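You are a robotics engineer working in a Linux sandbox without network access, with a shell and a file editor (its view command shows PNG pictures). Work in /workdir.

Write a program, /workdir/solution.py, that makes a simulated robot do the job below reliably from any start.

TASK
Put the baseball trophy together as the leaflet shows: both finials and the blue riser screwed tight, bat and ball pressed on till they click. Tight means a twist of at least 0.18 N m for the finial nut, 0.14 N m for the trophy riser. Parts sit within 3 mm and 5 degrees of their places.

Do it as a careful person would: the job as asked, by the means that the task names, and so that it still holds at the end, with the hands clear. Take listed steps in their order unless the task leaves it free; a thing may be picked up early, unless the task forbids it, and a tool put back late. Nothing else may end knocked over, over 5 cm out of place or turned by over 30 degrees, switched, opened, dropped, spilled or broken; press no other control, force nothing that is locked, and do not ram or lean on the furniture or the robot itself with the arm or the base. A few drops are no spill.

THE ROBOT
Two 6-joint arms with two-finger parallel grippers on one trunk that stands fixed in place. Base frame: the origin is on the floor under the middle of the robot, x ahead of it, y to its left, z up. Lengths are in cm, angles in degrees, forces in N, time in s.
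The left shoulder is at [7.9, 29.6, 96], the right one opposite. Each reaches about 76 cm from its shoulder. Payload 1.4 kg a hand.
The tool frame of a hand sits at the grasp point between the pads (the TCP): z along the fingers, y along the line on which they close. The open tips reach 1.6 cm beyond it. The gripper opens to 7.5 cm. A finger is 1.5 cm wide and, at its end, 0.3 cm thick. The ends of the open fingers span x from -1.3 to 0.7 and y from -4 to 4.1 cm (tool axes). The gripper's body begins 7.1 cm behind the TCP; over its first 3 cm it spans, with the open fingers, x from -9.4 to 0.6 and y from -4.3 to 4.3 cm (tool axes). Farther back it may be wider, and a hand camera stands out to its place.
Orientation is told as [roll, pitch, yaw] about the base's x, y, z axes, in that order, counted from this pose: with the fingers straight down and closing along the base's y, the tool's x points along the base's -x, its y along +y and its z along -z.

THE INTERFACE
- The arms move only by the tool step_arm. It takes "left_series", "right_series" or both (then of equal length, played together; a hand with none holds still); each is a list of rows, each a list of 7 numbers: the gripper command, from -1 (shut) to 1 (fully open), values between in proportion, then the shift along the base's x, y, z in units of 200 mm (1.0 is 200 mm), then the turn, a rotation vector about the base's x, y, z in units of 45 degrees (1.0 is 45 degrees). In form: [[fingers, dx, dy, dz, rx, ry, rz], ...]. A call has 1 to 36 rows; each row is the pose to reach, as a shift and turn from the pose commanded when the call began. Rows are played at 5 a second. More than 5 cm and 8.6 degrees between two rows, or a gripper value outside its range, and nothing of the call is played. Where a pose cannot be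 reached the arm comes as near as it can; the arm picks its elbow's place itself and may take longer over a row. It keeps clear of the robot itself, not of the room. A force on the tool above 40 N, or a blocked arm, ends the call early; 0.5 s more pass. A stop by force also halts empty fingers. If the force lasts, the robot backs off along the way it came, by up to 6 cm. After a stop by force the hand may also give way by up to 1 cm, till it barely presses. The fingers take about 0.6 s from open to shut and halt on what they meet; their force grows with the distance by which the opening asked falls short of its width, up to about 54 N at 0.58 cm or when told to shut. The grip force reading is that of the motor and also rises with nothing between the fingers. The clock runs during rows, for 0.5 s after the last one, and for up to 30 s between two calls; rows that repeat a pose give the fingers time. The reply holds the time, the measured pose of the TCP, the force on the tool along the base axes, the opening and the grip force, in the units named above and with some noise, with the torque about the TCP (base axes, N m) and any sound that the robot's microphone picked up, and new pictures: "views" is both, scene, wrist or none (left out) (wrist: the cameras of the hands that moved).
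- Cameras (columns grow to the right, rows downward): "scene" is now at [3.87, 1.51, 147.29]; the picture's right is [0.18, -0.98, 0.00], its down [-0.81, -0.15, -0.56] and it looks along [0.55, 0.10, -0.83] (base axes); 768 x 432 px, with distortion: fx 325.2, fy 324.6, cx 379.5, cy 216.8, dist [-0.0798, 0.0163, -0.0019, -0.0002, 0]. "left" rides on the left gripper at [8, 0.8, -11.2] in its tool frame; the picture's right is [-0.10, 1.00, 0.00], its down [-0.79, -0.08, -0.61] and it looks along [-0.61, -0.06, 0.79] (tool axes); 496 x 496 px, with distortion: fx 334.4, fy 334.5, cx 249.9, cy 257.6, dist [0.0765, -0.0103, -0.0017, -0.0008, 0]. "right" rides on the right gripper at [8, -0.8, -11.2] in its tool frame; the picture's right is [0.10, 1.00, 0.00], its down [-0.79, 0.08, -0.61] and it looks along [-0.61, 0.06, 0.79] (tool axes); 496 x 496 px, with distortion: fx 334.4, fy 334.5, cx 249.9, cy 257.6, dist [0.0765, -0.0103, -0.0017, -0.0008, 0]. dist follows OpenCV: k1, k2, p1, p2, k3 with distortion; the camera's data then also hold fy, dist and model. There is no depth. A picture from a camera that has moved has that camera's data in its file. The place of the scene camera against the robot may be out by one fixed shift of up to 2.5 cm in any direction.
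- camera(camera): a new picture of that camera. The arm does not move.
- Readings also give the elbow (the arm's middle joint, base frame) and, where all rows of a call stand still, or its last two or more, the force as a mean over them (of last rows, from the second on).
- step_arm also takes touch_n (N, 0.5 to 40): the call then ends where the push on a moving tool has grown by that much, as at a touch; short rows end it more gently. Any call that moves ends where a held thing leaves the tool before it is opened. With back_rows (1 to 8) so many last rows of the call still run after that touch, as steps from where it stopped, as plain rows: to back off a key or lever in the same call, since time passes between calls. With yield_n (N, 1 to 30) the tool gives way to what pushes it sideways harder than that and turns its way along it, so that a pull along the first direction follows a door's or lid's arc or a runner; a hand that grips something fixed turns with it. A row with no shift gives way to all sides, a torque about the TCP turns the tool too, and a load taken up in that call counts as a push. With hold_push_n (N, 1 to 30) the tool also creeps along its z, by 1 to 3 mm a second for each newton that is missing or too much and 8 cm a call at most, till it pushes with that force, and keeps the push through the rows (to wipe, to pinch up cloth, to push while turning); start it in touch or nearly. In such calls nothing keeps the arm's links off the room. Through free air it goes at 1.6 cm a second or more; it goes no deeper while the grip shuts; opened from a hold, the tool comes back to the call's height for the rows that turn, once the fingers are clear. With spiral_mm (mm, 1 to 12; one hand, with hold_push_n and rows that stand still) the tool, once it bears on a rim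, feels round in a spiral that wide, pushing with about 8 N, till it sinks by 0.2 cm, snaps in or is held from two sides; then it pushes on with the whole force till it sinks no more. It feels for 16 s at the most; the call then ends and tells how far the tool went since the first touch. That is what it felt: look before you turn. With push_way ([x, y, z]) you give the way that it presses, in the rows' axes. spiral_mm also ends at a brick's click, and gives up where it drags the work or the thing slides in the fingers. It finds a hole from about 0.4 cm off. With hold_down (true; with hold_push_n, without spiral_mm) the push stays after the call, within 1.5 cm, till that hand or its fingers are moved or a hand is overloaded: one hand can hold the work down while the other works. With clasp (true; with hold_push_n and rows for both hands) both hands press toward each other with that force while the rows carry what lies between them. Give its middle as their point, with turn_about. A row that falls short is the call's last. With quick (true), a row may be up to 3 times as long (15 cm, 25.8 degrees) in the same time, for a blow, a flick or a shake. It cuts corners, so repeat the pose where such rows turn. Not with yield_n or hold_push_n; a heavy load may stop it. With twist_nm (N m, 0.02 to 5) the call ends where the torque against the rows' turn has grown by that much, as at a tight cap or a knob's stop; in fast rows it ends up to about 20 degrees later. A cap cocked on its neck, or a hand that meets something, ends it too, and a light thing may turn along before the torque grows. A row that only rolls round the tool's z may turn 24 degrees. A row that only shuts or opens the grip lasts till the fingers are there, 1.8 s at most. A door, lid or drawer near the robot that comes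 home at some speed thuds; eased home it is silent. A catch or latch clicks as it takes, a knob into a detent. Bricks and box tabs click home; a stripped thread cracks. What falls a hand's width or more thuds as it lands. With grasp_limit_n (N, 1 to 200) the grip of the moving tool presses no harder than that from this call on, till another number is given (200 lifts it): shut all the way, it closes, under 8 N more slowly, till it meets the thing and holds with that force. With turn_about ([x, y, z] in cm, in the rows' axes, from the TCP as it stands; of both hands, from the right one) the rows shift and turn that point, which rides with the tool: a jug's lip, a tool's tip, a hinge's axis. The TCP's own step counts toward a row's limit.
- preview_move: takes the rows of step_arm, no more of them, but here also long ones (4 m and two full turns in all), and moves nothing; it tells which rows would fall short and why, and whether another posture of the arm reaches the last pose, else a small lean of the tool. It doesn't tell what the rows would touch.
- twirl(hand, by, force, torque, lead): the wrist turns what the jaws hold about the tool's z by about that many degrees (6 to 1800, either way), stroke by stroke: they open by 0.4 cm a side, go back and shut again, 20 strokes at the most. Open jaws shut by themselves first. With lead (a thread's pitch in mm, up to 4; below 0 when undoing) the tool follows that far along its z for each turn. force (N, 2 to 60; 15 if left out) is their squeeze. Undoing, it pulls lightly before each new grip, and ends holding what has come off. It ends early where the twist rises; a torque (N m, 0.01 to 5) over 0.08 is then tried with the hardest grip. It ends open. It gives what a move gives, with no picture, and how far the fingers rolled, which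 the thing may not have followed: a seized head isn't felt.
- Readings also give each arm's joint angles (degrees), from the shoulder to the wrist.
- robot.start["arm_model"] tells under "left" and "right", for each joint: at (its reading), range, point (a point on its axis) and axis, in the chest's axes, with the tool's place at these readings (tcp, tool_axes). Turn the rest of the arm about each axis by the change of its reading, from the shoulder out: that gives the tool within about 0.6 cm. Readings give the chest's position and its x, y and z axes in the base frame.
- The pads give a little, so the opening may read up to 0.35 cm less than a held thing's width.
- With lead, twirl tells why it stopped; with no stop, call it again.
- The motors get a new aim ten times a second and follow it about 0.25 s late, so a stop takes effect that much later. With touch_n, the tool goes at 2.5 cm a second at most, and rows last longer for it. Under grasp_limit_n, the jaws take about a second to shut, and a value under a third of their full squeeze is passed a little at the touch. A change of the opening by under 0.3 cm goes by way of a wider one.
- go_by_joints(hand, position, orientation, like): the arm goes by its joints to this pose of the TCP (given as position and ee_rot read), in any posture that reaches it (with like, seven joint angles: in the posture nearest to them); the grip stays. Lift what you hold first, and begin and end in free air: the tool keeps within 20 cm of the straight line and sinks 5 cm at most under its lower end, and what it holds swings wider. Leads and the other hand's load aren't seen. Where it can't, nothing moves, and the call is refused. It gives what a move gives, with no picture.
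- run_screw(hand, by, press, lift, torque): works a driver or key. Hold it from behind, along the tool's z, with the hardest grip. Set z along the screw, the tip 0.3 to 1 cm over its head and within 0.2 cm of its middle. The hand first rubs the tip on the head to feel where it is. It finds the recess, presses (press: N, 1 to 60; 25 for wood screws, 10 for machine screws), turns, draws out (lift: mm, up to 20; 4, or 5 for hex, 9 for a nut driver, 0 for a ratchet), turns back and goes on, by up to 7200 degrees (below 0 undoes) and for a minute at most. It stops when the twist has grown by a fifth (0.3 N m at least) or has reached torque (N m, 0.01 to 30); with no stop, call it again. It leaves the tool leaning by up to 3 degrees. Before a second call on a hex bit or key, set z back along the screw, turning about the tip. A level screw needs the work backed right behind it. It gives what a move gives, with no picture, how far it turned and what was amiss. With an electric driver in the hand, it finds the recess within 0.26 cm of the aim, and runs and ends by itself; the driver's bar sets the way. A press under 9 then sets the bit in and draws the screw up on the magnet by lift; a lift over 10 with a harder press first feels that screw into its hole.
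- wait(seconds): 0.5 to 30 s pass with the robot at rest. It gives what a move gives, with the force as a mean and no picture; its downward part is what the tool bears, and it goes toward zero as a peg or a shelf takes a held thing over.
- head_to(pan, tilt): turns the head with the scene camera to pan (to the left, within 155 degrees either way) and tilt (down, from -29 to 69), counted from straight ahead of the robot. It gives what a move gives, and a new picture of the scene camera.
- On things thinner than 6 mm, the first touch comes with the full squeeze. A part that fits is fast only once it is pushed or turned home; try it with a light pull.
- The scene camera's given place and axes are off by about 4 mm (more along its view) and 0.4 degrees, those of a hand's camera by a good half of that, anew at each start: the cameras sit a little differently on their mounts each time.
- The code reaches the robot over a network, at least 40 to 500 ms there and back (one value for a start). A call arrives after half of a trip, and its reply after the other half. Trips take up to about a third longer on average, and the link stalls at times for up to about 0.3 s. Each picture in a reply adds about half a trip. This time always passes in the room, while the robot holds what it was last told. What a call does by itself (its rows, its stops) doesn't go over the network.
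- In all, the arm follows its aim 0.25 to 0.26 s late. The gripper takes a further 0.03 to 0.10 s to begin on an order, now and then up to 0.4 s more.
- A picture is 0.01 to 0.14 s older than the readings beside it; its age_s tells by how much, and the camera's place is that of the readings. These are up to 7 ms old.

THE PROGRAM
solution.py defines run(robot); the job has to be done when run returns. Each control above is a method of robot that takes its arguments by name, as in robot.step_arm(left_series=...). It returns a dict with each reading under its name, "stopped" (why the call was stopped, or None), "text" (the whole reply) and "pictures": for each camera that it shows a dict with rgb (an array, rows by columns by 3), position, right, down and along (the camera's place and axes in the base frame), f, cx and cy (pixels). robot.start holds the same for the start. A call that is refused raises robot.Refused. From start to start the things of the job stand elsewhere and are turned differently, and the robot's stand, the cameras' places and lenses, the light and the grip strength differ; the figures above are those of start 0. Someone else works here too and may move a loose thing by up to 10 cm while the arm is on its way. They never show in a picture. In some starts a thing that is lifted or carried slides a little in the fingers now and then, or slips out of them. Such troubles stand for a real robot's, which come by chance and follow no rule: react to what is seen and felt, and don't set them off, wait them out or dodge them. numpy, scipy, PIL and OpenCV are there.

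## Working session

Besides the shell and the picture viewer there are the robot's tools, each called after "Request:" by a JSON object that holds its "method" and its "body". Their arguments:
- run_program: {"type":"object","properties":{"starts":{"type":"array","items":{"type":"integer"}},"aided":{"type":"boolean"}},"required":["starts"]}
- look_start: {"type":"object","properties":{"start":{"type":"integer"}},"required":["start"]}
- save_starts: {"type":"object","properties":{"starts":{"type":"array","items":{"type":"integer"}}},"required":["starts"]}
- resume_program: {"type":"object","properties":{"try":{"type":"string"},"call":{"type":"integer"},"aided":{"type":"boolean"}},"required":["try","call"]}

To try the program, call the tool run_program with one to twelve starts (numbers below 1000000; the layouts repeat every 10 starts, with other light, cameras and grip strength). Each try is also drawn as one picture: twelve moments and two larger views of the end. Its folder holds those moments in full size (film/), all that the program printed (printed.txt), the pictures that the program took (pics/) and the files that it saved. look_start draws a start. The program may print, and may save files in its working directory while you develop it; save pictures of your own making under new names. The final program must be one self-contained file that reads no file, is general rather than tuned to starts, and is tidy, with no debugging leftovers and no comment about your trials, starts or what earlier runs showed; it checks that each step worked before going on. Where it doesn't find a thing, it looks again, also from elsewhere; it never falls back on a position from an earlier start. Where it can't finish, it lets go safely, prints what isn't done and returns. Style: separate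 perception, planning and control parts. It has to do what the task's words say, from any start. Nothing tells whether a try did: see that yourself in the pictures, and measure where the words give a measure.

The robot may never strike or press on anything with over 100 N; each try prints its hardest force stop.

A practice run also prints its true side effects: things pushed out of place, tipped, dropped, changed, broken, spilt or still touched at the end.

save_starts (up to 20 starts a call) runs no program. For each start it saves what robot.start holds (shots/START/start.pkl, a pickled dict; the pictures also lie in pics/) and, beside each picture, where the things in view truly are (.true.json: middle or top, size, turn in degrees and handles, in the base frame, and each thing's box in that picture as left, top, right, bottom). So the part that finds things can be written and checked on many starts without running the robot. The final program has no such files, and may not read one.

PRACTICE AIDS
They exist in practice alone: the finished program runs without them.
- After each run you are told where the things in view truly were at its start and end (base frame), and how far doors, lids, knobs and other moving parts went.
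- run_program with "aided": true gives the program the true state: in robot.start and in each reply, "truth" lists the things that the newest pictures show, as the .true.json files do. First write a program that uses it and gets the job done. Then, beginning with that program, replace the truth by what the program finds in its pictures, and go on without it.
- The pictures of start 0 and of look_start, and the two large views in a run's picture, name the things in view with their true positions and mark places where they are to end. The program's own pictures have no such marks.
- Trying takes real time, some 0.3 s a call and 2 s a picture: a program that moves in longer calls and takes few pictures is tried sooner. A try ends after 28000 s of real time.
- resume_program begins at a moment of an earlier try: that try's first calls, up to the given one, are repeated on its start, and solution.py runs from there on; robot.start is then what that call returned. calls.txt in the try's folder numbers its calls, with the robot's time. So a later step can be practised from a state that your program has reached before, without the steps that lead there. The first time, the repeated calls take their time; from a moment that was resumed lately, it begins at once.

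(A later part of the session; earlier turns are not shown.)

```bash
cd /workdir && wc -l src/*.py && cat src/a_geometry.py
```

```text
   393 src/a_geometry.py
   305 src/b_perception.py
   570 src/c_survey.py
   379 src/d_planning.py
   157 src/e_control.py
   372 src/f_hand.py
   199 src/g_job.py
  2375 total
"""Puts the baseball trophy together with two soft arms and three cameras.

Parts of this file: geometry, perception, planning, control, and the job itself.
Lengths are in cm, angles in degrees, forces in N; poses are 4 x 4 matrices.
"""
import contextlib
import itertools
import re
from collections import namedtuple

import cv2
import numpy as np
from scipy import ndimage
from scipy.linalg import block_diag
from scipy.optimize import linear_sum_assignment
from scipy.spatial import ConvexHull, cKDTree
from scipy.spatial.transform import Rotation

# ======================================================================================
# Geometry: poses, the arms' kinematics, the shapes of the parts and of the hands
# ======================================================================================

UP = np.array([0.0, 0.0, 1.0])
FINGERS_DOWN = np.diag([-1.0, 1.0, -1.0])
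SIDES = {"left": 1, "right": -1}


def unit(v):
    v = np.asarray(v, float)
    return v / np.maximum(np.linalg.norm(v, axis=-1, keepdims=True), 1e-9)


def turn(vector):
    """The rotation matrix of a rotation vector in degrees."""
    return Rotation.from_rotvec(np.asarray(vector, float), degrees=True).as_matrix()


def turn_of(matrix):
    return Rotation.from_matrix(matrix[:3, :3]).as_rotvec(degrees=True)


def turn_between(a, b):
    """The shortest rotation that takes direction a to direction b."""
    axis = np.cross(unit(a), unit(b))
    return turn(unit(axis) * angle_between(a, b))


def angle_between(a, b):
    return float(np.degrees(np.arccos(np.clip(unit(a) @ unit(b), -1, 1))))


def pose(position=(0, 0, 0), rotation=None):
    result = np.eye(4)
    result[:3, 3] = position
    if rotation is not None:
        result[:3, :3] = rotation
    return result


def inverse(p):
    return pose(-p[:3, :3].T @ p[:3, 3], p[:3, :3].T)


def apply(p, points):
    return np.asarray(points, float) @ p[:3, :3].T + p[:3, 3]


def shifted(p, shift):
    return pose(p[:3, 3] + shift, p[:3, :3])


def nudged(p, step):
    """The pose shifted by step[:3] and turned about its own origin by step[3:]."""
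    return pose(p[:3, 3] + step[:3], turn(step[3:]) @ p[:3, :3])


def difference(a, b):
    """The step that nudges pose b into pose a."""
    return np.r_[a[:3, 3] - b[:3, 3], turn_of(a[:3, :3] @ b[:3, :3].T)]


def flat_pose(position, yaw):
    return pose(position, turn(UP * yaw))


def heading(v):
    return float(np.degrees(np.arctan2(v[1], v[0])))


def direction(yaw):
    return np.array([np.cos(np.radians(yaw)), np.sin(np.radians(yaw)), 0.0])


def wrapped(angle, period=360.0):
    return (angle + period / 2) % period - period / 2


def hand_rotation(yaw, lean):
    """Fingers down, leaning forward by lean, with the camera looking toward yaw."""
    return turn(UP * yaw) @ turn([0, -lean, 0]) @ FINGERS_DOWN


class Kinematics:
    """One arm: yaw, shoulder, elbow, wrist pitch, wrist yaw, roll."""

    UPPER, FORE, FORE_RISE, WRIST, HAND, HAND_OFFSET, SHOULDER = 26.4, 24.5, 6.0, 7.4, 16.63, 4.4, 2.0
    LOW = np.array([-148.0, -88, 2, -88, 2, -118])
    HIGH = np.array([173.0, 118, 175, 88, 178, 118])
    STRETCHED = 14.0

    def __init__(self, side):
        self.sign = SIDES[side]
        self.root = np.array([6.0, 30.0 * self.sign, 96.0])

    def links(self, q):
        """Elbow, wrist pitch point, wrist yaw point and the tool's pose."""
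        yaw, shoulder, elbow, pitch, side, roll = np.radians(q)
        out = np.array([np.cos(yaw), -self.sign * np.sin(yaw), 0])
        across = np.array([-out[1], out[0], 0])

        def along(angle):
            return out * np.sin(angle) + UP * np.cos(angle)

        fore, hand = shoulder + elbow, shoulder + elbow + pitch
        at_elbow = self.root + self.SHOULDER * out + self.UPPER * along(shoulder)
        at_pitch = at_elbow + self.FORE * along(fore) + self.FORE_RISE * along(fore - np.pi / 2)
        at_yaw = at_pitch + self.WRIST * along(hand)
        z = along(hand) * np.sin(side) - across * self.sign * np.cos(side)
        x0 = along(hand + np.pi / 2)
        x = x0 * np.cos(roll) - self.sign * np.cross(z, x0) * np.sin(roll)
        tool = pose(at_yaw + self.HAND * z + self.HAND_OFFSET * x, np.array([x, np.cross(z, x), z]).T)
        return at_elbow, at_pitch, at_yaw, tool

    def forward(self, q):
        return self.links(q)[3]

    def joints(self, tool):
        """Joint angles for a pose of the tool, or None where it is too far."""
        x, z = tool[:3, 0], tool[:3, 2]
        at_yaw = tool[:3, 3] - self.HAND * z - self.HAND_OFFSET * x - self.root
        yaw = np.arctan2(at_yaw[1], at_yaw[0])
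        out = np.array([np.cos(yaw), np.sin(yaw), 0])
        across = np.array([-out[1], out[0], 0])
        hand = np.arctan2(z @ out, z[2]) % (2 * np.pi)
        reach = at_yaw @ out - self.SHOULDER - self.WRIST * np.sin(hand)
        rise = at_yaw[2] - self.WRIST * np.cos(hand)
        fore = np.hypot(self.FORE, self.FORE_RISE)
        cosine = (reach ** 2 + rise ** 2 - self.UPPER ** 2 - fore ** 2) / (2 * self.UPPER * fore)
        if abs(cosine) > 1:
            return None
        bend = np.arccos(cosine)
        shoulder = np.arctan2(reach, rise) - np.arctan2(fore * np.sin(bend), self.UPPER + fore * cosine)
        elbow = bend + np.arctan2(self.FORE_RISE, self.FORE)
        x0 = out * np.cos(hand) - UP * np.sin(hand)
        roll = np.arctan2(x0 @ np.cross(x, z), x0 @ x)
        side = np.pi / 2 + self.sign * np.arcsin(np.clip(z @ across, -1, 1))
        return np.degrees([-self.sign * yaw, shoulder, elbow, hand - shoulder - elbow, side, -self.sign * roll])

    def margin(self, tool, offsets=0.0, bend=0.0):
        """Degrees left to the nearest end of a joint, with the elbow kept bent; below zero it is out of reach."""
        q = self.joints(tool)
        if q is None:
            return -90.0
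        q = q - offsets
        return float(min((q - self.LOW).min(), (self.HIGH - q).min(), (q[2] - self.STRETCHED - bend) / 2.5))

    def jacobian(self, q):
        """cm and degrees of the tool for a degree of each joint."""
        here = self.forward(q)
        return np.array([difference(self.forward(q + step), here) for step in np.eye(6) * 0.01]).T * 100

    def bearing(self, point):
        return heading(np.asarray(point) - self.root)

    def distance(self, points):
        return np.linalg.norm((np.asarray(points) - self.root)[..., :2], axis=-1)


KINEMATICS = {side: Kinematics(side) for side in SIDES}


def nearer_side(point):
    return min(SIDES, key=lambda side: KINEMATICS[side].distance(point))


def edge_set(points, tangents, outward, material, outline, weight):
    """Samples on edges. outline tells that what lies outward is background."""
    n = len(points)
    return dict(point=points, tangent=np.broadcast_to(tangents, (n, 3)), outward=np.broadcast_to(outward, (n, 3)),
                material=np.full(n, material), outline=np.broadcast_to(outline, n), weight=np.full(n, float(weight)))


def joined(sets):
    return {key: np.concatenate([s[key] for s in sets]) for key in sets[0]}


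def chosen(samples, keep):
    return {key: value[keep] for key, value in samples.items()}


GOLD, RED, BLUE, WHITE, DARK, STEEL, HOLE = range(7)


class Lathe:
    """A turned solid. Its profile lists (radius, height, material of the band above)."""

    def __init__(self, profile, at=(0, 0), faceted=False, trust=1.0, creases=()):
        self.r, self.z = (np.array([p[i] for p in profile], float) for i in (0, 1))
        self.material = [p[2] for p in profile]
        self.at = np.array([at[0], at[1], 0.0])
        self.faceted, self.trust, self.creases = faceted, trust, creases
        self.normals = unit(np.c_[np.diff(self.z), -np.diff(self.r)])

    def edges(self, eye, spacing):
        eye = eye - self.at
        rho, azimuth = max(np.hypot(eye[0], eye[1]), 1e-6), np.arctan2(eye[1], eye[0])
        sets = []
        for i, (nr, nz) in enumerate(self.normals):
            if abs(nr) < 0.2:
                continue
            cosine = (nr * self.r[i] + nz * (self.z[i] - eye[2])) / (nr * rho)
            if abs(cosine) >= 1:
                continue
            dr, dz = self.r[i + 1] - self.r[i], self.z[i + 1] - self.z[i]
            count = max(1, int(np.hypot(dr, dz) / spacing))
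            share = (np.arange(count)[:, None] + 0.5) / count
            for angle in azimuth + np.arccos(cosine) * np.array([1, -1]):
                out = np.array([np.cos(angle), np.sin(angle), 0])
                points = self.at + (self.r[i] + dr * share) * out + (self.z[i] + dz * share) * UP
                sets.append(edge_set(points, dr * out + dz * UP, nr * out + nz * UP, self.material[i], True,
                                     self.trust * (0.3 if self.faceted and i == 1 else 1)))
        for i in range(1, len(self.normals)):
            (r0, z0), (r1, z1) = below, above = self.normals[i - 1], self.normals[i]
            count = max(8, int(2 * np.pi * self.r[i] / spacing))
            angles = azimuth + (np.arange(count) + 0.5) * 2 * np.pi / count
            out = np.c_[np.cos(angles), np.sin(angles), np.zeros(count)]
            radial, rise = out @ eye - self.r[i], eye[2] - self.z[i]
            faces_below, faces_above = r0 * radial + z0 * rise > 0, r1 * radial + z1 * rise > 0
            convex = r0 * z1 - z0 * r1 > 0
            outline = (faces_below != faces_above) & convex
            crease = faces_below & faces_above & (self.material[i - 1] != self.material[i] or i in self.creases)
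            keep = outline | crease
            if keep.any():
                out, mean = out[keep], below + above
                material = self.material[i] if faces_above[keep].mean() > 0.5 else self.material[i - 1]
                sets.append(edge_set(self.at + self.r[i] * out + self.z[i] * UP, np.cross(UP, out),
                                     mean[0] * out + mean[1] * UP, material, outline[keep],
                                     self.trust * (0.3 if self.faceted and i <= 2 else 1)))
        return sets

    def hides(self, eye, points):
        ray, eye = points - eye, eye - self.at
        flat = np.maximum((ray[:, :2] ** 2).sum(1), 1e-9)
        nearest = -(ray[:, :2] @ eye[:2]) / flat
        gap = self.r.max() ** 2 - ((eye[:2] + nearest[:, None] * ray[:, :2]) ** 2).sum(1)
        half = np.sqrt(np.maximum(gap, 0) / flat)
        rise = np.where(abs(ray[:, 2]) < 1e-9, 1e-9, ray[:, 2])
        ends = np.sort([(self.z[0] - eye[2]) / rise, (self.z[-1] - eye[2]) / rise], axis=0)
        first = np.maximum(np.maximum(nearest - half, ends[0]), 0)
        last = np.minimum(np.minimum(nearest + half, ends[1]), 1)
        share = first[:, None] + (last - first)[:, None] * (np.arange(14) + 0.5) / 14
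        inside = eye + share[..., None] * ray[:, None]
        radius = np.interp(inside[..., 2], self.z + np.arange(len(self.z)) * 1e-6, self.r)
        deep = np.hypot(inside[..., 0], inside[..., 1]) < radius - 0.03
        return (gap > 0) & (last - first > 0.004) & deep.any(1)

    def pieces(self):
        """Convex pieces as point sets, with their materials."""
        angles = np.arange(16) * np.pi / 8
        ring = np.c_[np.cos(angles), np.sin(angles), np.zeros(16)]
        return [(np.vstack([self.at + self.r[k] * ring + self.z[k] * UP for k in (i, i + 1)]), self.material[i])
                for i in range(len(self.normals)) if self.z[i + 1] > self.z[i]]

    def clearance(self, points):
        """The distance to the solid, with whatever lies under an overhang counted as part of it."""
        local = points - self.at
        beside = np.maximum(np.hypot(local[:, :1], local[:, 1:2]) - self.r, 0)
        beyond = np.maximum(np.maximum(local[:, 2:] - self.z, self.z[0] - local[:, 2:]), 0)
        return np.hypot(beside, beyond).min(1)


class Block:
    """A box that begins foot above its frame's origin, with round holes in its top."""

    def __init__(self, size, material, foot=0.0, holes=(), rounding=0.0):
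        self.half = np.array(size, float) / 2
        self.middle = UP * (foot + self.half[2])
        self.material, self.holes, self.rounding = material, holes, rounding

    def edges(self, eye, spacing):
        sets, axes, local, core = [], np.eye(3), eye - self.middle, self.half - self.rounding
        for along, a, b in ((0, 1, 2), (1, 0, 2), (2, 0, 1)):
            count = max(2, int(2 * self.half[along] / spacing))
            run = ((np.arange(count)[:, None] + 0.5) / count * 2 - 1) * (core[along] - 0.1) * axes[along]
            for sa, sb in itertools.product((1, -1), repeat=2):
                facing = int(sa * local[a] > self.half[a]) + int(sb * local[b] > self.half[b])
                if facing:
                    corner = sa * core[a] * axes[a] + sb * core[b] * axes[b]
                    out = unit(sa * axes[a] + sb * axes[b])
                    if facing == 1:
                        side = unit(np.cross(axes[along], local - corner))
                        out = side * np.sign(side @ out)
                    sets.append(edge_set(self.middle + corner + run + self.rounding * out, axes[along], out,
                                         self.material, facing == 1, 0.35 if facing == 2 or (b, sb) == (2, -1) else 1))
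        angles = np.arange(12) * np.pi / 6
        out = np.c_[np.cos(angles), np.sin(angles), np.zeros(12)]
        for x, radius in self.holes if local[2] > self.half[2] else ():
            rim = self.middle + [x, 0, self.half[2]] + radius * out
            sets.append(edge_set(rim, np.cross(UP, out), out, HOLE, False, 1.0))
        return sets

    def hides(self, eye, points):
        ray = points - eye
        ray = np.where(abs(ray) < 1e-9, 1e-9, ray)
        core = self.half - 0.03 - 0.3 * self.rounding
        ends = np.sort([(self.middle + s * core - eye) / ray for s in (1, -1)], axis=0)
        return np.maximum(ends[0].max(1), 0) < np.minimum(ends[1].min(1), 1)

    def pieces(self):
        return [(self.middle + self.half * np.array(list(itertools.product((1, -1), repeat=3))), self.material)]

    def clearance(self, points):
        return np.linalg.norm(np.maximum(abs(points - self.middle) - self.half, 0), axis=1)


def turned(material, *profile, **options):
    """A Lathe of one material, shut at both ends."""
    points = [(0, profile[0][1]), *profile, (0, profile[-1][1])]
    return Lathe([(r, z, material) for r, z in points], **options)


def peg(foot, height):
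    return turned(STEEL, (0.28, foot), (0.28, foot + height - 0.1), (0.18, foot + height), trust=0.5)


BASE_HEIGHT, ROD_X, ROD_TOP, PEG_HEIGHT = 3.2, 5.8, 13.9, 0.8
COLUMN_HEIGHT, SLAB_HEIGHT, STUD_HEIGHT, RISER_HEIGHT = 8.0, 1.4, 1.2, 3.56
BALL_RADIUS, BALL_MIDDLE = 2.46, 3.33

SHAPES = {
    "base": [Block((18, 8.5, BASE_HEIGHT - 0.2), DARK, foot=0.2, rounding=0.15), peg(BASE_HEIGHT, PEG_HEIGHT),
             *[turned(STEEL, (0.26, BASE_HEIGHT), (0.26, ROD_TOP - 1.5), (0.29, ROD_TOP - 1.45), (0.29, ROD_TOP - 0.15),
                      (0.17, ROD_TOP), at=(x, 0)) for x in (ROD_X, -ROD_X)]],
    "bat": [turned(GOLD, (1.38, 0), (1.4, 1.03), (0.47, 1.27), (0.57, 1.47), (0.31, 1.75), (0.32, 3.2), (0.67, 5.23),
                   (0.7, 6.9), (0.4, 7.22), creases=(2, 9))],
    "column": [Lathe([(0, 0, GOLD), (1.7, 0, GOLD), (1.7, 0.55, GOLD), (1.58, 0.55, RED), (1.58, 7.45, GOLD),
                      (1.7, 7.45, GOLD), (1.7, COLUMN_HEIGHT, GOLD), (0.365, COLUMN_HEIGHT, HOLE),
                      (0, COLUMN_HEIGHT, HOLE)])],
    "slab": [Block((16, 5.2, SLAB_HEIGHT), WHITE, holes=((ROD_X, 0.4), (-ROD_X, 0.4)), rounding=0.02),
             peg(SLAB_HEIGHT, STUD_HEIGHT)],
    "finial": [turned(GOLD, (1.25, 0), (1.285, 1.61), (0.615, 1.72), (0.88, 2.405), (0.63, 2.94), (0.14, 3.46),
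                      faceted=True, creases=(2,))],
    "riser": [turned(BLUE, (1.75, 0), (1.77, 1.49), (1.03, 2.06), (1.0, 2.88), (1.49, 3.48), (1.49, RISER_HEIGHT),
                     faceted=True, creases=(2, 6)),
              peg(RISER_HEIGHT, PEG_HEIGHT)],
    "ball": [turned(GOLD, (1.39, 0), *[(BALL_RADIUS * np.cos(a), BALL_MIDDLE + BALL_RADIUS * np.sin(a))
                                       for a in np.radians(np.linspace(-55.5, 82, 18))])],
}
PIECES = {kind: [piece for solid in solids for piece in solid.pieces()] for kind, solids in SHAPES.items()}
CORNERS = {kind: np.unique(np.vstack([points for points, _ in pieces]), axis=0) for kind, pieces in PIECES.items()}

FINGER = np.array([[0.5, 0, 1.6], [-1.1, 0, 1.7], [-2.5, 0, 0], [-5.8, 0, -4.3], [-5.8, 0, -7.1], [0.7, 0, -7.1],
                   [0.5, 0.3, 1.6], [-1.1, 0.3, 1.7], [0.7, 0.95, -1.0], [0.7, 2.5, -5.4], [0.7, 2.5, -7.1],
                   [-5.8, 2.5, -5.4], [-5.8, 2.5, -7.1]])
PALM = np.array(list(itertools.product((0.7, -9.4), (-4.4, 4.4), (-6.3, -10.5))))
CAMERA = np.array([[x, y, z] for x, z in ((9.7, -9.8), (6.3, -12.5), (11.1, -11.7), (7.7, -14.3)) for y in (-3, 3)])
CAMERA_STALK = np.array(list(itertools.product((0.7, 7.0), (-1.0, 1.0), (-9.5, -13.0))))
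WRIST = np.array(list(itertools.product((-0.3, -8.5), (-4.0, 4.0), (-10.5, -26.0))))


def finger_corners(opening):
    return [(FINGER + [0, opening / 2, 0]) * [1, s, 1] for s in (1, -1)]


def skin(corners, spacing):
    """Points that cover the surface of a convex piece."""
    points = []
    for triangle in corners[ConvexHull(corners).simplices]:
        n = 1 + int(np.linalg.norm(triangle - np.roll(triangle, 1, 0), axis=1).max() / spacing)
        points.append(np.array([(i, j, n - i - j) for i in range(n + 1) for j in range(n + 1 - i)]) / n @ triangle)
    points = np.vstack([corners, *points])
    thinned = np.unique(np.round(points / spacing), axis=0, return_index=True)[1]
    return points[np.union1d(thinned, np.unique(np.round(corners / 0.7), axis=0, return_index=True)[1])]


FINGER_SKIN = skin(FINGER, 1.1)
PART_SKIN = {kind: skin(corners, 1.5) for kind, corners in CORNERS.items()}
WRIST_SKIN = np.vstack([skin(PALM, 1.8), skin(CAMERA, 1.8), skin(CAMERA_STALK, 1.8), skin(WRIST, 3.0)])


def hand_points(opening):
    finger = FINGER_SKIN + [0, opening / 2, 0]
    return np.vstack([finger, finger * [1, -1, 1], WRIST_SKIN])
```

```bash
cd /workdir && cat src/d_planning.py
```

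```text
# ======================================================================================
# Planning: where to build, how to take hold of a part, where to set it down, which way to go
# ======================================================================================

# tips: how high over the part's foot the fingertips go; width and force: of the grip; spread: the opening before it;
# lean: the hand's lean that shows the part best; slack: how far the part may slide in the fingers.
Grip = namedtuple("Grip", "tips width force spread lean slack", defaults=(16, 0.9))
GRIPS = {"bat": Grip(4.6, 1.25, 50, 4.4), "column": Grip(4.8, 3.1, 40, 6.2), "finial": Grip(0.3, 2.45, 40, 5.4),
         "riser": Grip(0.3, 3.4, 40, 6.3), "ball": Grip(2.2, 4.8, 54, 7.5, lean=24),
         "slab": Grip(SLAB_HEIGHT, 0.45, 54, 3.4, slack=0.4), "base": Grip(BASE_HEIGHT, 0.45, 54, 2.6)}
SLAB_END_GRIP = Grip(0.15, 5.1, 40, 7.5)
LYING_GRIP_AT = {"bat": 5.6, "column": 5.2, "finial": 0.9, "riser": 0.9, "ball": BALL_MIDDLE}
PAD = np.array([-0.15, 0.0, 1.0])

# seat: the part's foot in the base's frame; pin: how far its peg or rod stands out; twist: what makes it tight, in N m.
Step = namedtuple("Step", "kind seat pin twist")
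PRESSED, THREAD_LENGTH, PITCH = ("bat", "ball"), 0.6, 0.1
SLAB_FOOT = BASE_HEIGHT + COLUMN_HEIGHT
SLAB_TOP = SLAB_FOOT + SLAB_HEIGHT
LEAFLET = [Step("bat", (0, 0, BASE_HEIGHT), PEG_HEIGHT, None),
           *[Step("column", (x, 0, BASE_HEIGHT), ROD_TOP - BASE_HEIGHT, None) for x in (ROD_X, -ROD_X)],
           Step("slab", (0, 0, SLAB_FOOT), ROD_TOP - SLAB_FOOT, None),
           *[Step("finial", (x, 0, SLAB_TOP), ROD_TOP - SLAB_TOP, 0.18) for x in (ROD_X, -ROD_X)],
           Step("riser", (0, 0, SLAB_TOP), STUD_HEIGHT, 0.14),
           Step("ball", (0, 0, SLAB_TOP + RISER_HEIGHT), PEG_HEIGHT, None)]

# relative: the tool's pose in the part's frame; rise: how far over it the hand waits and looks.
Hold = namedtuple("Hold", "side part relative grip rise lean ease")
Slide = namedtuple("Slide", "hold shift blockers swept")


def pinch_pose(point, lowest, yaw, lean):
    """The tool with its pads round an upright line through point, and its lowest corner at a given height."""
    rotation = hand_rotation(yaw, lean)
    position = point - rotation @ PAD
    position[2] = lowest - (FINGER[:4] @ rotation.T)[:, 2].min()
    return pose(position, rotation)


def hover_pose(tool, rise):
    """Over a grasp, and drawn back the more the hand leans."""
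    return shifted(tool, rise * (UP - 0.6 * tool[:3, 2] * [1, 1, 0]))


def footprint(body, spacing=1.5):
    """Points that cover the table under a block."""
    half = body.solids[0].half
    axes = [np.linspace(-h, h, 2 + int(2 * h / spacing)) for h in half[:2]]
    return apply(body.pose, np.array(list(itertools.product(*axes, [0.5]))))


def joint_path(corners, pace):
    """Joint angles from corner to corner, in steps that at pace 1 each fit a row."""
    path = [corners[0]]
    for a, b in zip(corners, corners[1:]):
        path += list(np.linspace(a, b, 3 + int(max(abs(b - a) / [5, 5, 6, 7, 7, 8]) / pace))[1:])
    return path


def likeliest_aim(misses):
    """Where a pin most likely is, from where it is seen, if a part has failed to go on it at these places."""
    steps = np.arange(-10, 11) * 0.04
    grid = np.stack(np.meshgrid(steps, steps, indexing="ij"), -1)
    belief = np.exp(-0.5 * (grid ** 2).sum(-1) / 0.13 ** 2)
    for miss in misses:
        belief *= 1 - 0.8 * np.exp(-(np.linalg.norm(grid - miss, axis=-1) / 0.13) ** 4)
    return np.r_[grid.reshape(-1, 2)[ndimage.gaussian_filter(belief, 2).argmax()], 0]


class Planner:
    SCREW_RADIUS = (24.0, 37.5, 41.0)
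    DIRECT_RADIUS, DIRECT_LEAN = 55.0, 33
    LEANS = (0, 8, 16, 24, 32, 39, 45, 49)

    def __init__(self, world):
        self.world = world
        self.failed = []

    @contextlib.contextmanager
    def trying(self, tool):
        """A pose of a hand at which something goes wrong is thought less of from then on."""
        self.failed.append(tool)
        yield
        self.failed.pop()

    def margin(self, side, tool, bend=0.0):
        return KINEMATICS[side].margin(tool, self.world.calibration.offsets(side), bend)

    def ease(self, side, tools, opening, without=()):
        """How well a hand can take all of these poses; None if it can't."""
        margin = self.margin(side, tools[0], 10)
        if margin >= 3:
            margin = min(margin, *[self.margin(side, tool, 10) for tool in tools[-1:] + tools[1:-1]])
        if margin < 3 or apply(tools[0], WRIST_SKIN)[:, 2].min() < self.world.table() + 0.45:
            return None
        points = hand_points(opening)
        room = self.world.room(np.array([apply(tool, points) for tool in tools]), without, 2.0).min()
        if room < 0.4:
            return None
        failures = sum(np.linalg.norm(difference(tools[0], tool) / [3, 3, 3, 20, 20, 20]) < 1 for tool in self.failed)
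        roll = KINEMATICS[side].joints(tools[0])[5]
        return 2.5 * np.sqrt(room) + 0.15 * min(margin, 12) - 0.012 * abs(roll) - failures

    # ---- taking hold

    def _pinches(self, side, part):
        """Poses of the tool that would hold the part, with their lean and how far they are from the usual way."""
        if not part.upright():
            point = apply(part.pose, UP * LYING_GRIP_AT[part.kind])
            lowest = max(self.world.table() + 0.2, point[2] - 1.2)
            for yaw, lean in itertools.product(heading(part.axis) + np.array([0, 180]), (-38, -32, 0, 16, 32, 45, 49)):
                yield pinch_pose(point, lowest, yaw, lean), lean, 0.0
            return
        if part.kind in ("slab", "base"):
            turns = (0, 10, -10, 20, -20) if part.kind == "base" else (0, 15, -15, 30, -30, 45, -45, 60, -60, 90)
            yaws = [(heading(part.pose[:, 1]) + half + off, 0.015 * abs(off)) for half in (0, 180) for off in turns]
        else:
            yaws = [(KINEMATICS[side].bearing(part.position) + off, 0.0) for off in range(-90, 91, 15)]
        for (yaw, oddness), lean in itertools.product(yaws, self.LEANS):
            yield pinch_pose(part.position, part.position[2] + GRIPS[part.kind].tips, yaw, lean), lean, oddness

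    def _end_pinches(self, slab):
        for end, off, lean in itertools.product((1, -1), (0, 7, -7, 14, -14), (*self.LEANS, 47, 51)):
            point = apply(slab.pose, [end * (slab.solids[0].half[0] - 0.9), 0, 0])
            yaw = heading(-end * slab.pose[:, 0]) + off
            yield pinch_pose(point, slab.position[2] + SLAB_END_GRIP.tips, yaw, lean), lean, 0.03 * abs(off)

    def holds(self, side, part, by_end=False, without=()):
        """The ways in which a hand can take hold of a part, the easiest first."""
        grip = SLAB_END_GRIP if by_end else GRIPS[part.kind]
        top = part.corners()[:, 2].max()
        holds = []
        for spread in (grip.spread, min(grip.spread, grip.width + 1.9)):
            for tool, lean, oddness in self._end_pinches(part) if by_end else self._pinches(side, part):
                rise = 4.5 if part.kind == "base" else max(3.0, top + 2.6 - tool[2, 3])
                ignored = [*without] if part.kind == "base" else [*without, part]
                tools = [shifted(tool, UP * 1.3 * (part.kind == "base")), hover_pose(tool, rise)]
                ease = self.ease(side, tools, spread, ignored)
                if ease is not None:
                    holds.append(Hold(side, part, inverse(part.pose) @ tool, grip._replace(spread=spread), rise, lean,
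                                      ease - oddness - 0.035 * abs(lean - grip.lean)))
            if holds:
                break
        return sorted(holds, key=lambda hold: -hold.ease)

    # ---- setting down

    def best_pose(self, hold, grip, poses, heights, poor_view=np.zeros(3)):
        """Of the poses for a held part, the one that its hand reaches best at all these heights over it."""
        opening, best = min(hold.grip.width + 1.8, 7.5), (None, None)
        for where in poses:
            tools = [shifted(where, UP * height) @ inverse(grip) for height in heights]
            ease = self.ease(hold.side, tools, opening, [hold.part])
            if ease is not None:
                ease -= (tools[0][:3, 0] @ poor_view) ** 2
                if best[0] is None or ease > best[0]:
                    best = (ease, where)
        return best

    def seat_pose(self, hold, grip, step):
        """How the held part is best turned on its seat: (ease, pose in the base's frame), or Nones."""
        base = self.world.trophy()[0].pose
        yaws = (0, 180) if step.kind == "slab" else range(0, 360, 15)
        low = 1.0 if step.kind in ("slab", "finial", "riser") else 0.0
        poses = [base @ flat_pose(step.seat, yaw) for yaw in yaws]
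        ease, where = self.best_pose(hold, grip, poses, (low, step.pin + 3), poor_view=base[:3, 0])
        return ease, None if where is None else inverse(base) @ where

    def direct_hold(self, side, parts, step):
        """The best hold on one of the parts with which the hand can mount it at once, or None."""
        best = (-np.inf, None)
        for part in parts:
            tried = set()
            for hold in self.holds(side, part) if part.upright() else ():
                key = hold.lean if part.kind != "slab" else tuple(hold.relative[:2, 1].round(1)) + (hold.lean,)
                if hold.lean <= self.DIRECT_LEAN and key not in tried and len(tried) < 12:
                    tried.add(key)
                    ease, _ = self.seat_pose(hold, inverse(hold.relative), step)
                    if ease is not None and hold.ease + ease > best[0]:
                        best = (hold.ease + ease, hold)
        return best[1]

    def spots(self, part, worker, keep_off=None):
        """Free places on the table for a part, those that suit the working arm first."""
        ground, table = self.world.ground, self.world.table()
        size = 7.0 if part.kind == "slab" else 1.0 if part.upright() else 3.0
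        cells = GRID[::4, ::4].reshape(-1, 3) + UP * table
        radius = KINEMATICS[worker].distance(cells)
        cells = cells[(on_grid(ground.rim, cells) > size + 3.5) & (radius > 30) & (radius < 62) & (cells[:, 0] > 28)
                      & (abs(cells[:, 1]) < 48)]
        room = self.world.room(cells + UP * 0.5, [part], size + 7.0) - size
        if keep_off is not None:
            room = np.minimum(room, cKDTree(keep_off[:, :2]).query(cells[:, :2])[0] - size)
        hidden = np.any([body.hides(self.world.eye, cells + UP * 0.5) for body in self.world.trophy()], axis=0)
        radius = KINEMATICS[worker].distance(cells)
        cost = (0.35 * np.maximum(radius - 46, 0) + 1.5 * np.maximum(radius - 53, 0) + 0.3 * np.maximum(36 - radius, 0)
                + 0.06 * np.linalg.norm(cells - part.position, axis=1) + 0.9 * (7 - room) + 3 * hidden
                + 0.3 * np.maximum(9 - on_grid(ground.rim, cells), 0))
        order = np.argsort(cost)
        return [(cost[k], cells[k]) for k in order if room[k] > 3.5]

    def landing(self, hold, grip, spots, upright=True):
        """Where the hand can set its part down, standing or else lying with its foot away: (cost, pose), or Nones."""
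        kinematics, tried = KINEMATICS[hold.side], 0
        lean = angle_between(grip[:3, 2], -UP) if upright else hold.lean
        for cost, (x, y, _) in spots:
            spot = np.array([x, y, self.world.table()])
            if kinematics.distance(spot) > 47 + 0.42 * lean:
                continue
            if upright:
                poses = [flat_pose(spot, yaw) for yaw in range(0, 360, 20)]
            else:
                inward = kinematics.bearing(spot) + 180
                poses = [lying_pose(hold.part.kind, spot, inward + off) for off in (0, 25, -25, 50, -50)]
            ease, where = self.best_pose(hold, grip, poses, (0, 3))
            if ease is not None:
                return cost - ease, where
            tried += 1
            if tried == 10:
                break
        return None, None

    def hemmed_in(self):
        """The loose parts that would be hard to take once the trophy has grown beside them."""
        world, built = self.world, self.world.mounted
        near = [part for part in world.loose if world.base.clearance(part.corners()).min() < 7]
        stuck = []
        for part in near:
            before = LEAFLET[:max(k for k, step in enumerate(LEAFLET) if step.kind == part.kind)]
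            world.mounted = [(Body(step.kind, pose()), pose(step.seat)) for step in before]
            if not any(hold.ease > 2.8 for side in SIDES for hold in self.holds(side, part, without=world.loose)):
                stuck.append(part)
        world.mounted = built
        return stuck

    def relay(self, part, worker, keep_off=None):
        """A hold and the places for setting the part down elsewhere, if possible upright: (hold, spots), or None."""
        spots = self.spots(part, worker, keep_off)
        if part.upright():
            spots = [(cost, spot) for cost, spot in spots if np.linalg.norm(spot - part.position) > 4]
        holds = [hold for side in SIDES for hold in self.holds(side, part)]
        for upright in (True,) if part.upright() else (True, False):
            best, tried = (np.inf, None), set()
            for hold in holds:
                key = (hold.side, hold.lean, part.upright() or hold.relative[2, 0] > 0)
                if key not in tried:
                    tried.add(key)
                    cost, _ = self.landing(hold, inverse(hold.relative), spots, upright)
                    if cost is not None and cost - hold.ease + (hold.side != worker) < best[0]:
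                        best = (cost - hold.ease + (hold.side != worker), hold)
            if best[1] is not None:
                return best[1], spots
        return None

    # ---- sliding the base and the slab

    def can_screw(self, side, slack):
        rods = apply(self.world.calibration.base(), [[ROD_X, 0, 0], [-ROD_X, 0, 0]])
        radius = KINEMATICS[side].distance(rods)
        return radius.min() > self.SCREW_RADIUS[0] - 3 and radius.max() < self.SCREW_RADIUS[2] + slack

    def _in_the_way(self, body, shift):
        """The points that a sliding block sweeps and the loose parts near them; None if the table has no room."""
        ground, under = self.world.ground, footprint(body)
        steps = np.linspace(0, 1, 2 + int(np.linalg.norm(shift) / 1.5))
        swept = (under + steps[:, None, None] * shift).reshape(-1, 3)
        inner = body.position + 0.8 * (under - body.position) + steps[:, None, None] * shift
        if (on_grid(ground.rim, inner).min() < 0.5 or on_grid(ground.rim, under + shift).min() < 0.5
                or on_grid(ground.low, under + shift).min() < 3 or on_grid(ground.low, swept).min() < 0.5):
            return None
        parts = [part for part in self.world.loose if part is not body]
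        return swept, [part for part in parts
                       if part.clearance(swept).min() < 1.6 or part.clearance(under + shift).min() < 3.2]

    def station(self):
        """The working arm and the place for the base, at which that arm can screw with its hand upright."""
        base, loose, best = self.world.trophy()[0], self.world.loose, (np.inf, None, None)
        rods = apply(base.pose, [[ROD_X, 0, 0], [-ROD_X, 0, 0]])
        shifts = (GRID[::3, ::3].reshape(-1, 3) - base.position) * [1, 1, 0]
        for side, kinematics in KINEMATICS.items():
            far = [part for part in loose if kinematics.distance(part.position) > self.DIRECT_RADIUS]
            if self.can_screw(side, -1):
                best = min(best, (len(far) - 0.5, side, base.position), key=lambda entry: entry[0])
            radius = kinematics.distance(rods + shifts[:, None])
            nearest, good, farthest = self.SCREW_RADIUS
            fitting = ((radius.min(1) > nearest) & (radius.max(1) > good - 2) & (radius.max(1) < farthest)
                       & (abs(base.position[1] + shifts[:, 1]) < 42))
            for shift, reach in zip(shifts[fitting], radius.max(1)[fitting]):
                way = self._in_the_way(base, shift)
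                if way is not None:
                    edge = on_grid(self.world.ground.rim, footprint(base) + shift).min()
                    cost = (1.5 + 0.08 * np.linalg.norm(shift) + len({*far, *way[1]}) + 0.3 * len(way[1])
                            + 0.4 * max(3.5 - edge, 0) + 0.6 * max(reach - good, 0))
                    best = min(best, (cost, side, base.position + shift), key=lambda entry: entry[0])
        if best[1] is None:
            raise Trouble("there is no room for the base within reach")
        return best[1:]

    def slide(self, body, shifts, worker):
        """The best way to drag the base or the slab by one of the shifts, or by a good part of it; or None."""
        movable = [part for part in self.world.loose if part is not body]
        holds = [hold for side in SIDES for hold in self.holds(side, body, body.kind == "slab", movable)[:14]]
        best = (np.inf, None)
        for rank, whole in enumerate(shifts):
            way = self._in_the_way(body, whole)
            if way is None or body.kind == "slab" and self.world.trophy()[0].clearance(way[0]).min() < 2:
                continue
            for hold in holds:
                tool = body.pose @ hold.relative
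                tools = [hover_pose(tool, hold.rise)]
                for share in np.linspace(0, 1, 7):
                    if self.ease(hold.side, [shifted(tool, whole * share), shifted(tool, whole * share + UP * 5)],
                                 hold.grip.spread, [body, *movable]) is None:
                        break
                    tools.append(shifted(tool, whole * share))
                share = (len(tools) - 2) / 6
                if share < 0.3:
                    continue
                hand = np.vstack([apply(tool, hand_points(hold.grip.spread)) for tool in tools])
                blockers = [part for part in movable if part in way[1] or part.clearance(hand).min() < 1.0]
                cost = (3 * len(blockers) + 6 * (share < 1) + 3 * (1 - share) + (hold.side != worker) - hold.ease
                        + 0.3 * rank)
                if cost < best[0]:
                    low = hand[hand[:, 2] < self.world.table() + 9.5]
                    best = (cost, Slide(hold, whole * share, blockers, np.vstack([way[0], low])))
        return best[1]

    # ---- looking and travelling

    def viewpoint(self, side, target, turned, distances=(27, 32, 38)):
        """A pose from which the hand's camera sees a point clear of the fingers, or None."""
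        yaw = KINEMATICS[side].bearing(target) + turned
        for distance, lean in itertools.product(distances, (12, 20, 28, 36, 44)):
            rotation = hand_rotation(yaw, lean)
            tool = pose(target - rotation @ (distance * unit([-0.45, 0, 1]) + CAMERA.mean(0)), rotation)
            if self.margin(side, tool) > 6 and self.world.room(apply(tool, hand_points(7.5))).min() > 3:
                return tool
        return None

    def _way_up(self, side, tool, height):
        """Poses that lead up to a height, drawn in where the arm's reach asks for it."""
        poses, rise = [tool], height - tool[2, 3]
        inward = -direction(KINEMATICS[side].bearing(tool[:3, 3]))
        for z in np.linspace(tool[2, 3], height, 2 + int(rise / 2.2))[1:] if rise > 0 else ():
            tries = (shifted(poses[-1], UP * (z - poses[-1][2, 3]) + inward * back) for back in np.arange(0, 8, 0.5))
            higher = next((p for p in tries if self.margin(side, p) > 3), None)
            if higher is None:
                break
            poses.append(higher)
        return poses

    def over(self, side, tool, rise):
        return self._way_up(side, tool, tool[2, 3] + rise)[-1]

    def route(self, side, start, goal, points, without=()):
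        """Joint angles, one set a row, that lead up, across and down, no higher than the things on the table ask."""
        kinematics, table, best = KINEMATICS[side], self.world.table(), (-np.inf, None)
        if kinematics.joints(start) is None or kinematics.joints(goal) is None:
            raise Trouble(f"the {side} hand cannot reach there")
        high = max(start[2, 3], goal[2, 3])
        for height in np.arange(high, max(high, table + 27) + 0.1, 2.5):
            up, down = (self._way_up(side, end, height) for end in (start, goal))
            a, b = kinematics.joints(up[-1]), kinematics.joints(down[-1])
            near, far = sorted((a, b), key=lambda q: kinematics.distance(kinematics.forward(q)[:3, 3]))
            for corners in ((a, b), (a, np.r_[far[0], near[1:]], b)):
                across = joint_path(corners, 1.0)
                checked = [kinematics.forward(q) for q in joint_path(corners, 0.5)]
                checked += [p for way in (up, down) for p in way if np.linalg.norm((p - way[0])[:2, 3]) > 0.6]
                swept = np.array([apply(tool, points) for tool in checked])
                room = min(self.world.room(swept, without, 3.0).min(), swept[..., 2].min() - table + 1)
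                if room > best[0] + 0.2:
                    best = (room, [*map(kinematics.joints, up[1:]), *across, *map(kinematics.joints, down[::-1])])
                if room > 2.5:
                    return best[1]
        if best[0] < 0.3:
            raise Trouble(f"the {side} hand has no free way")
        return best[1]
```

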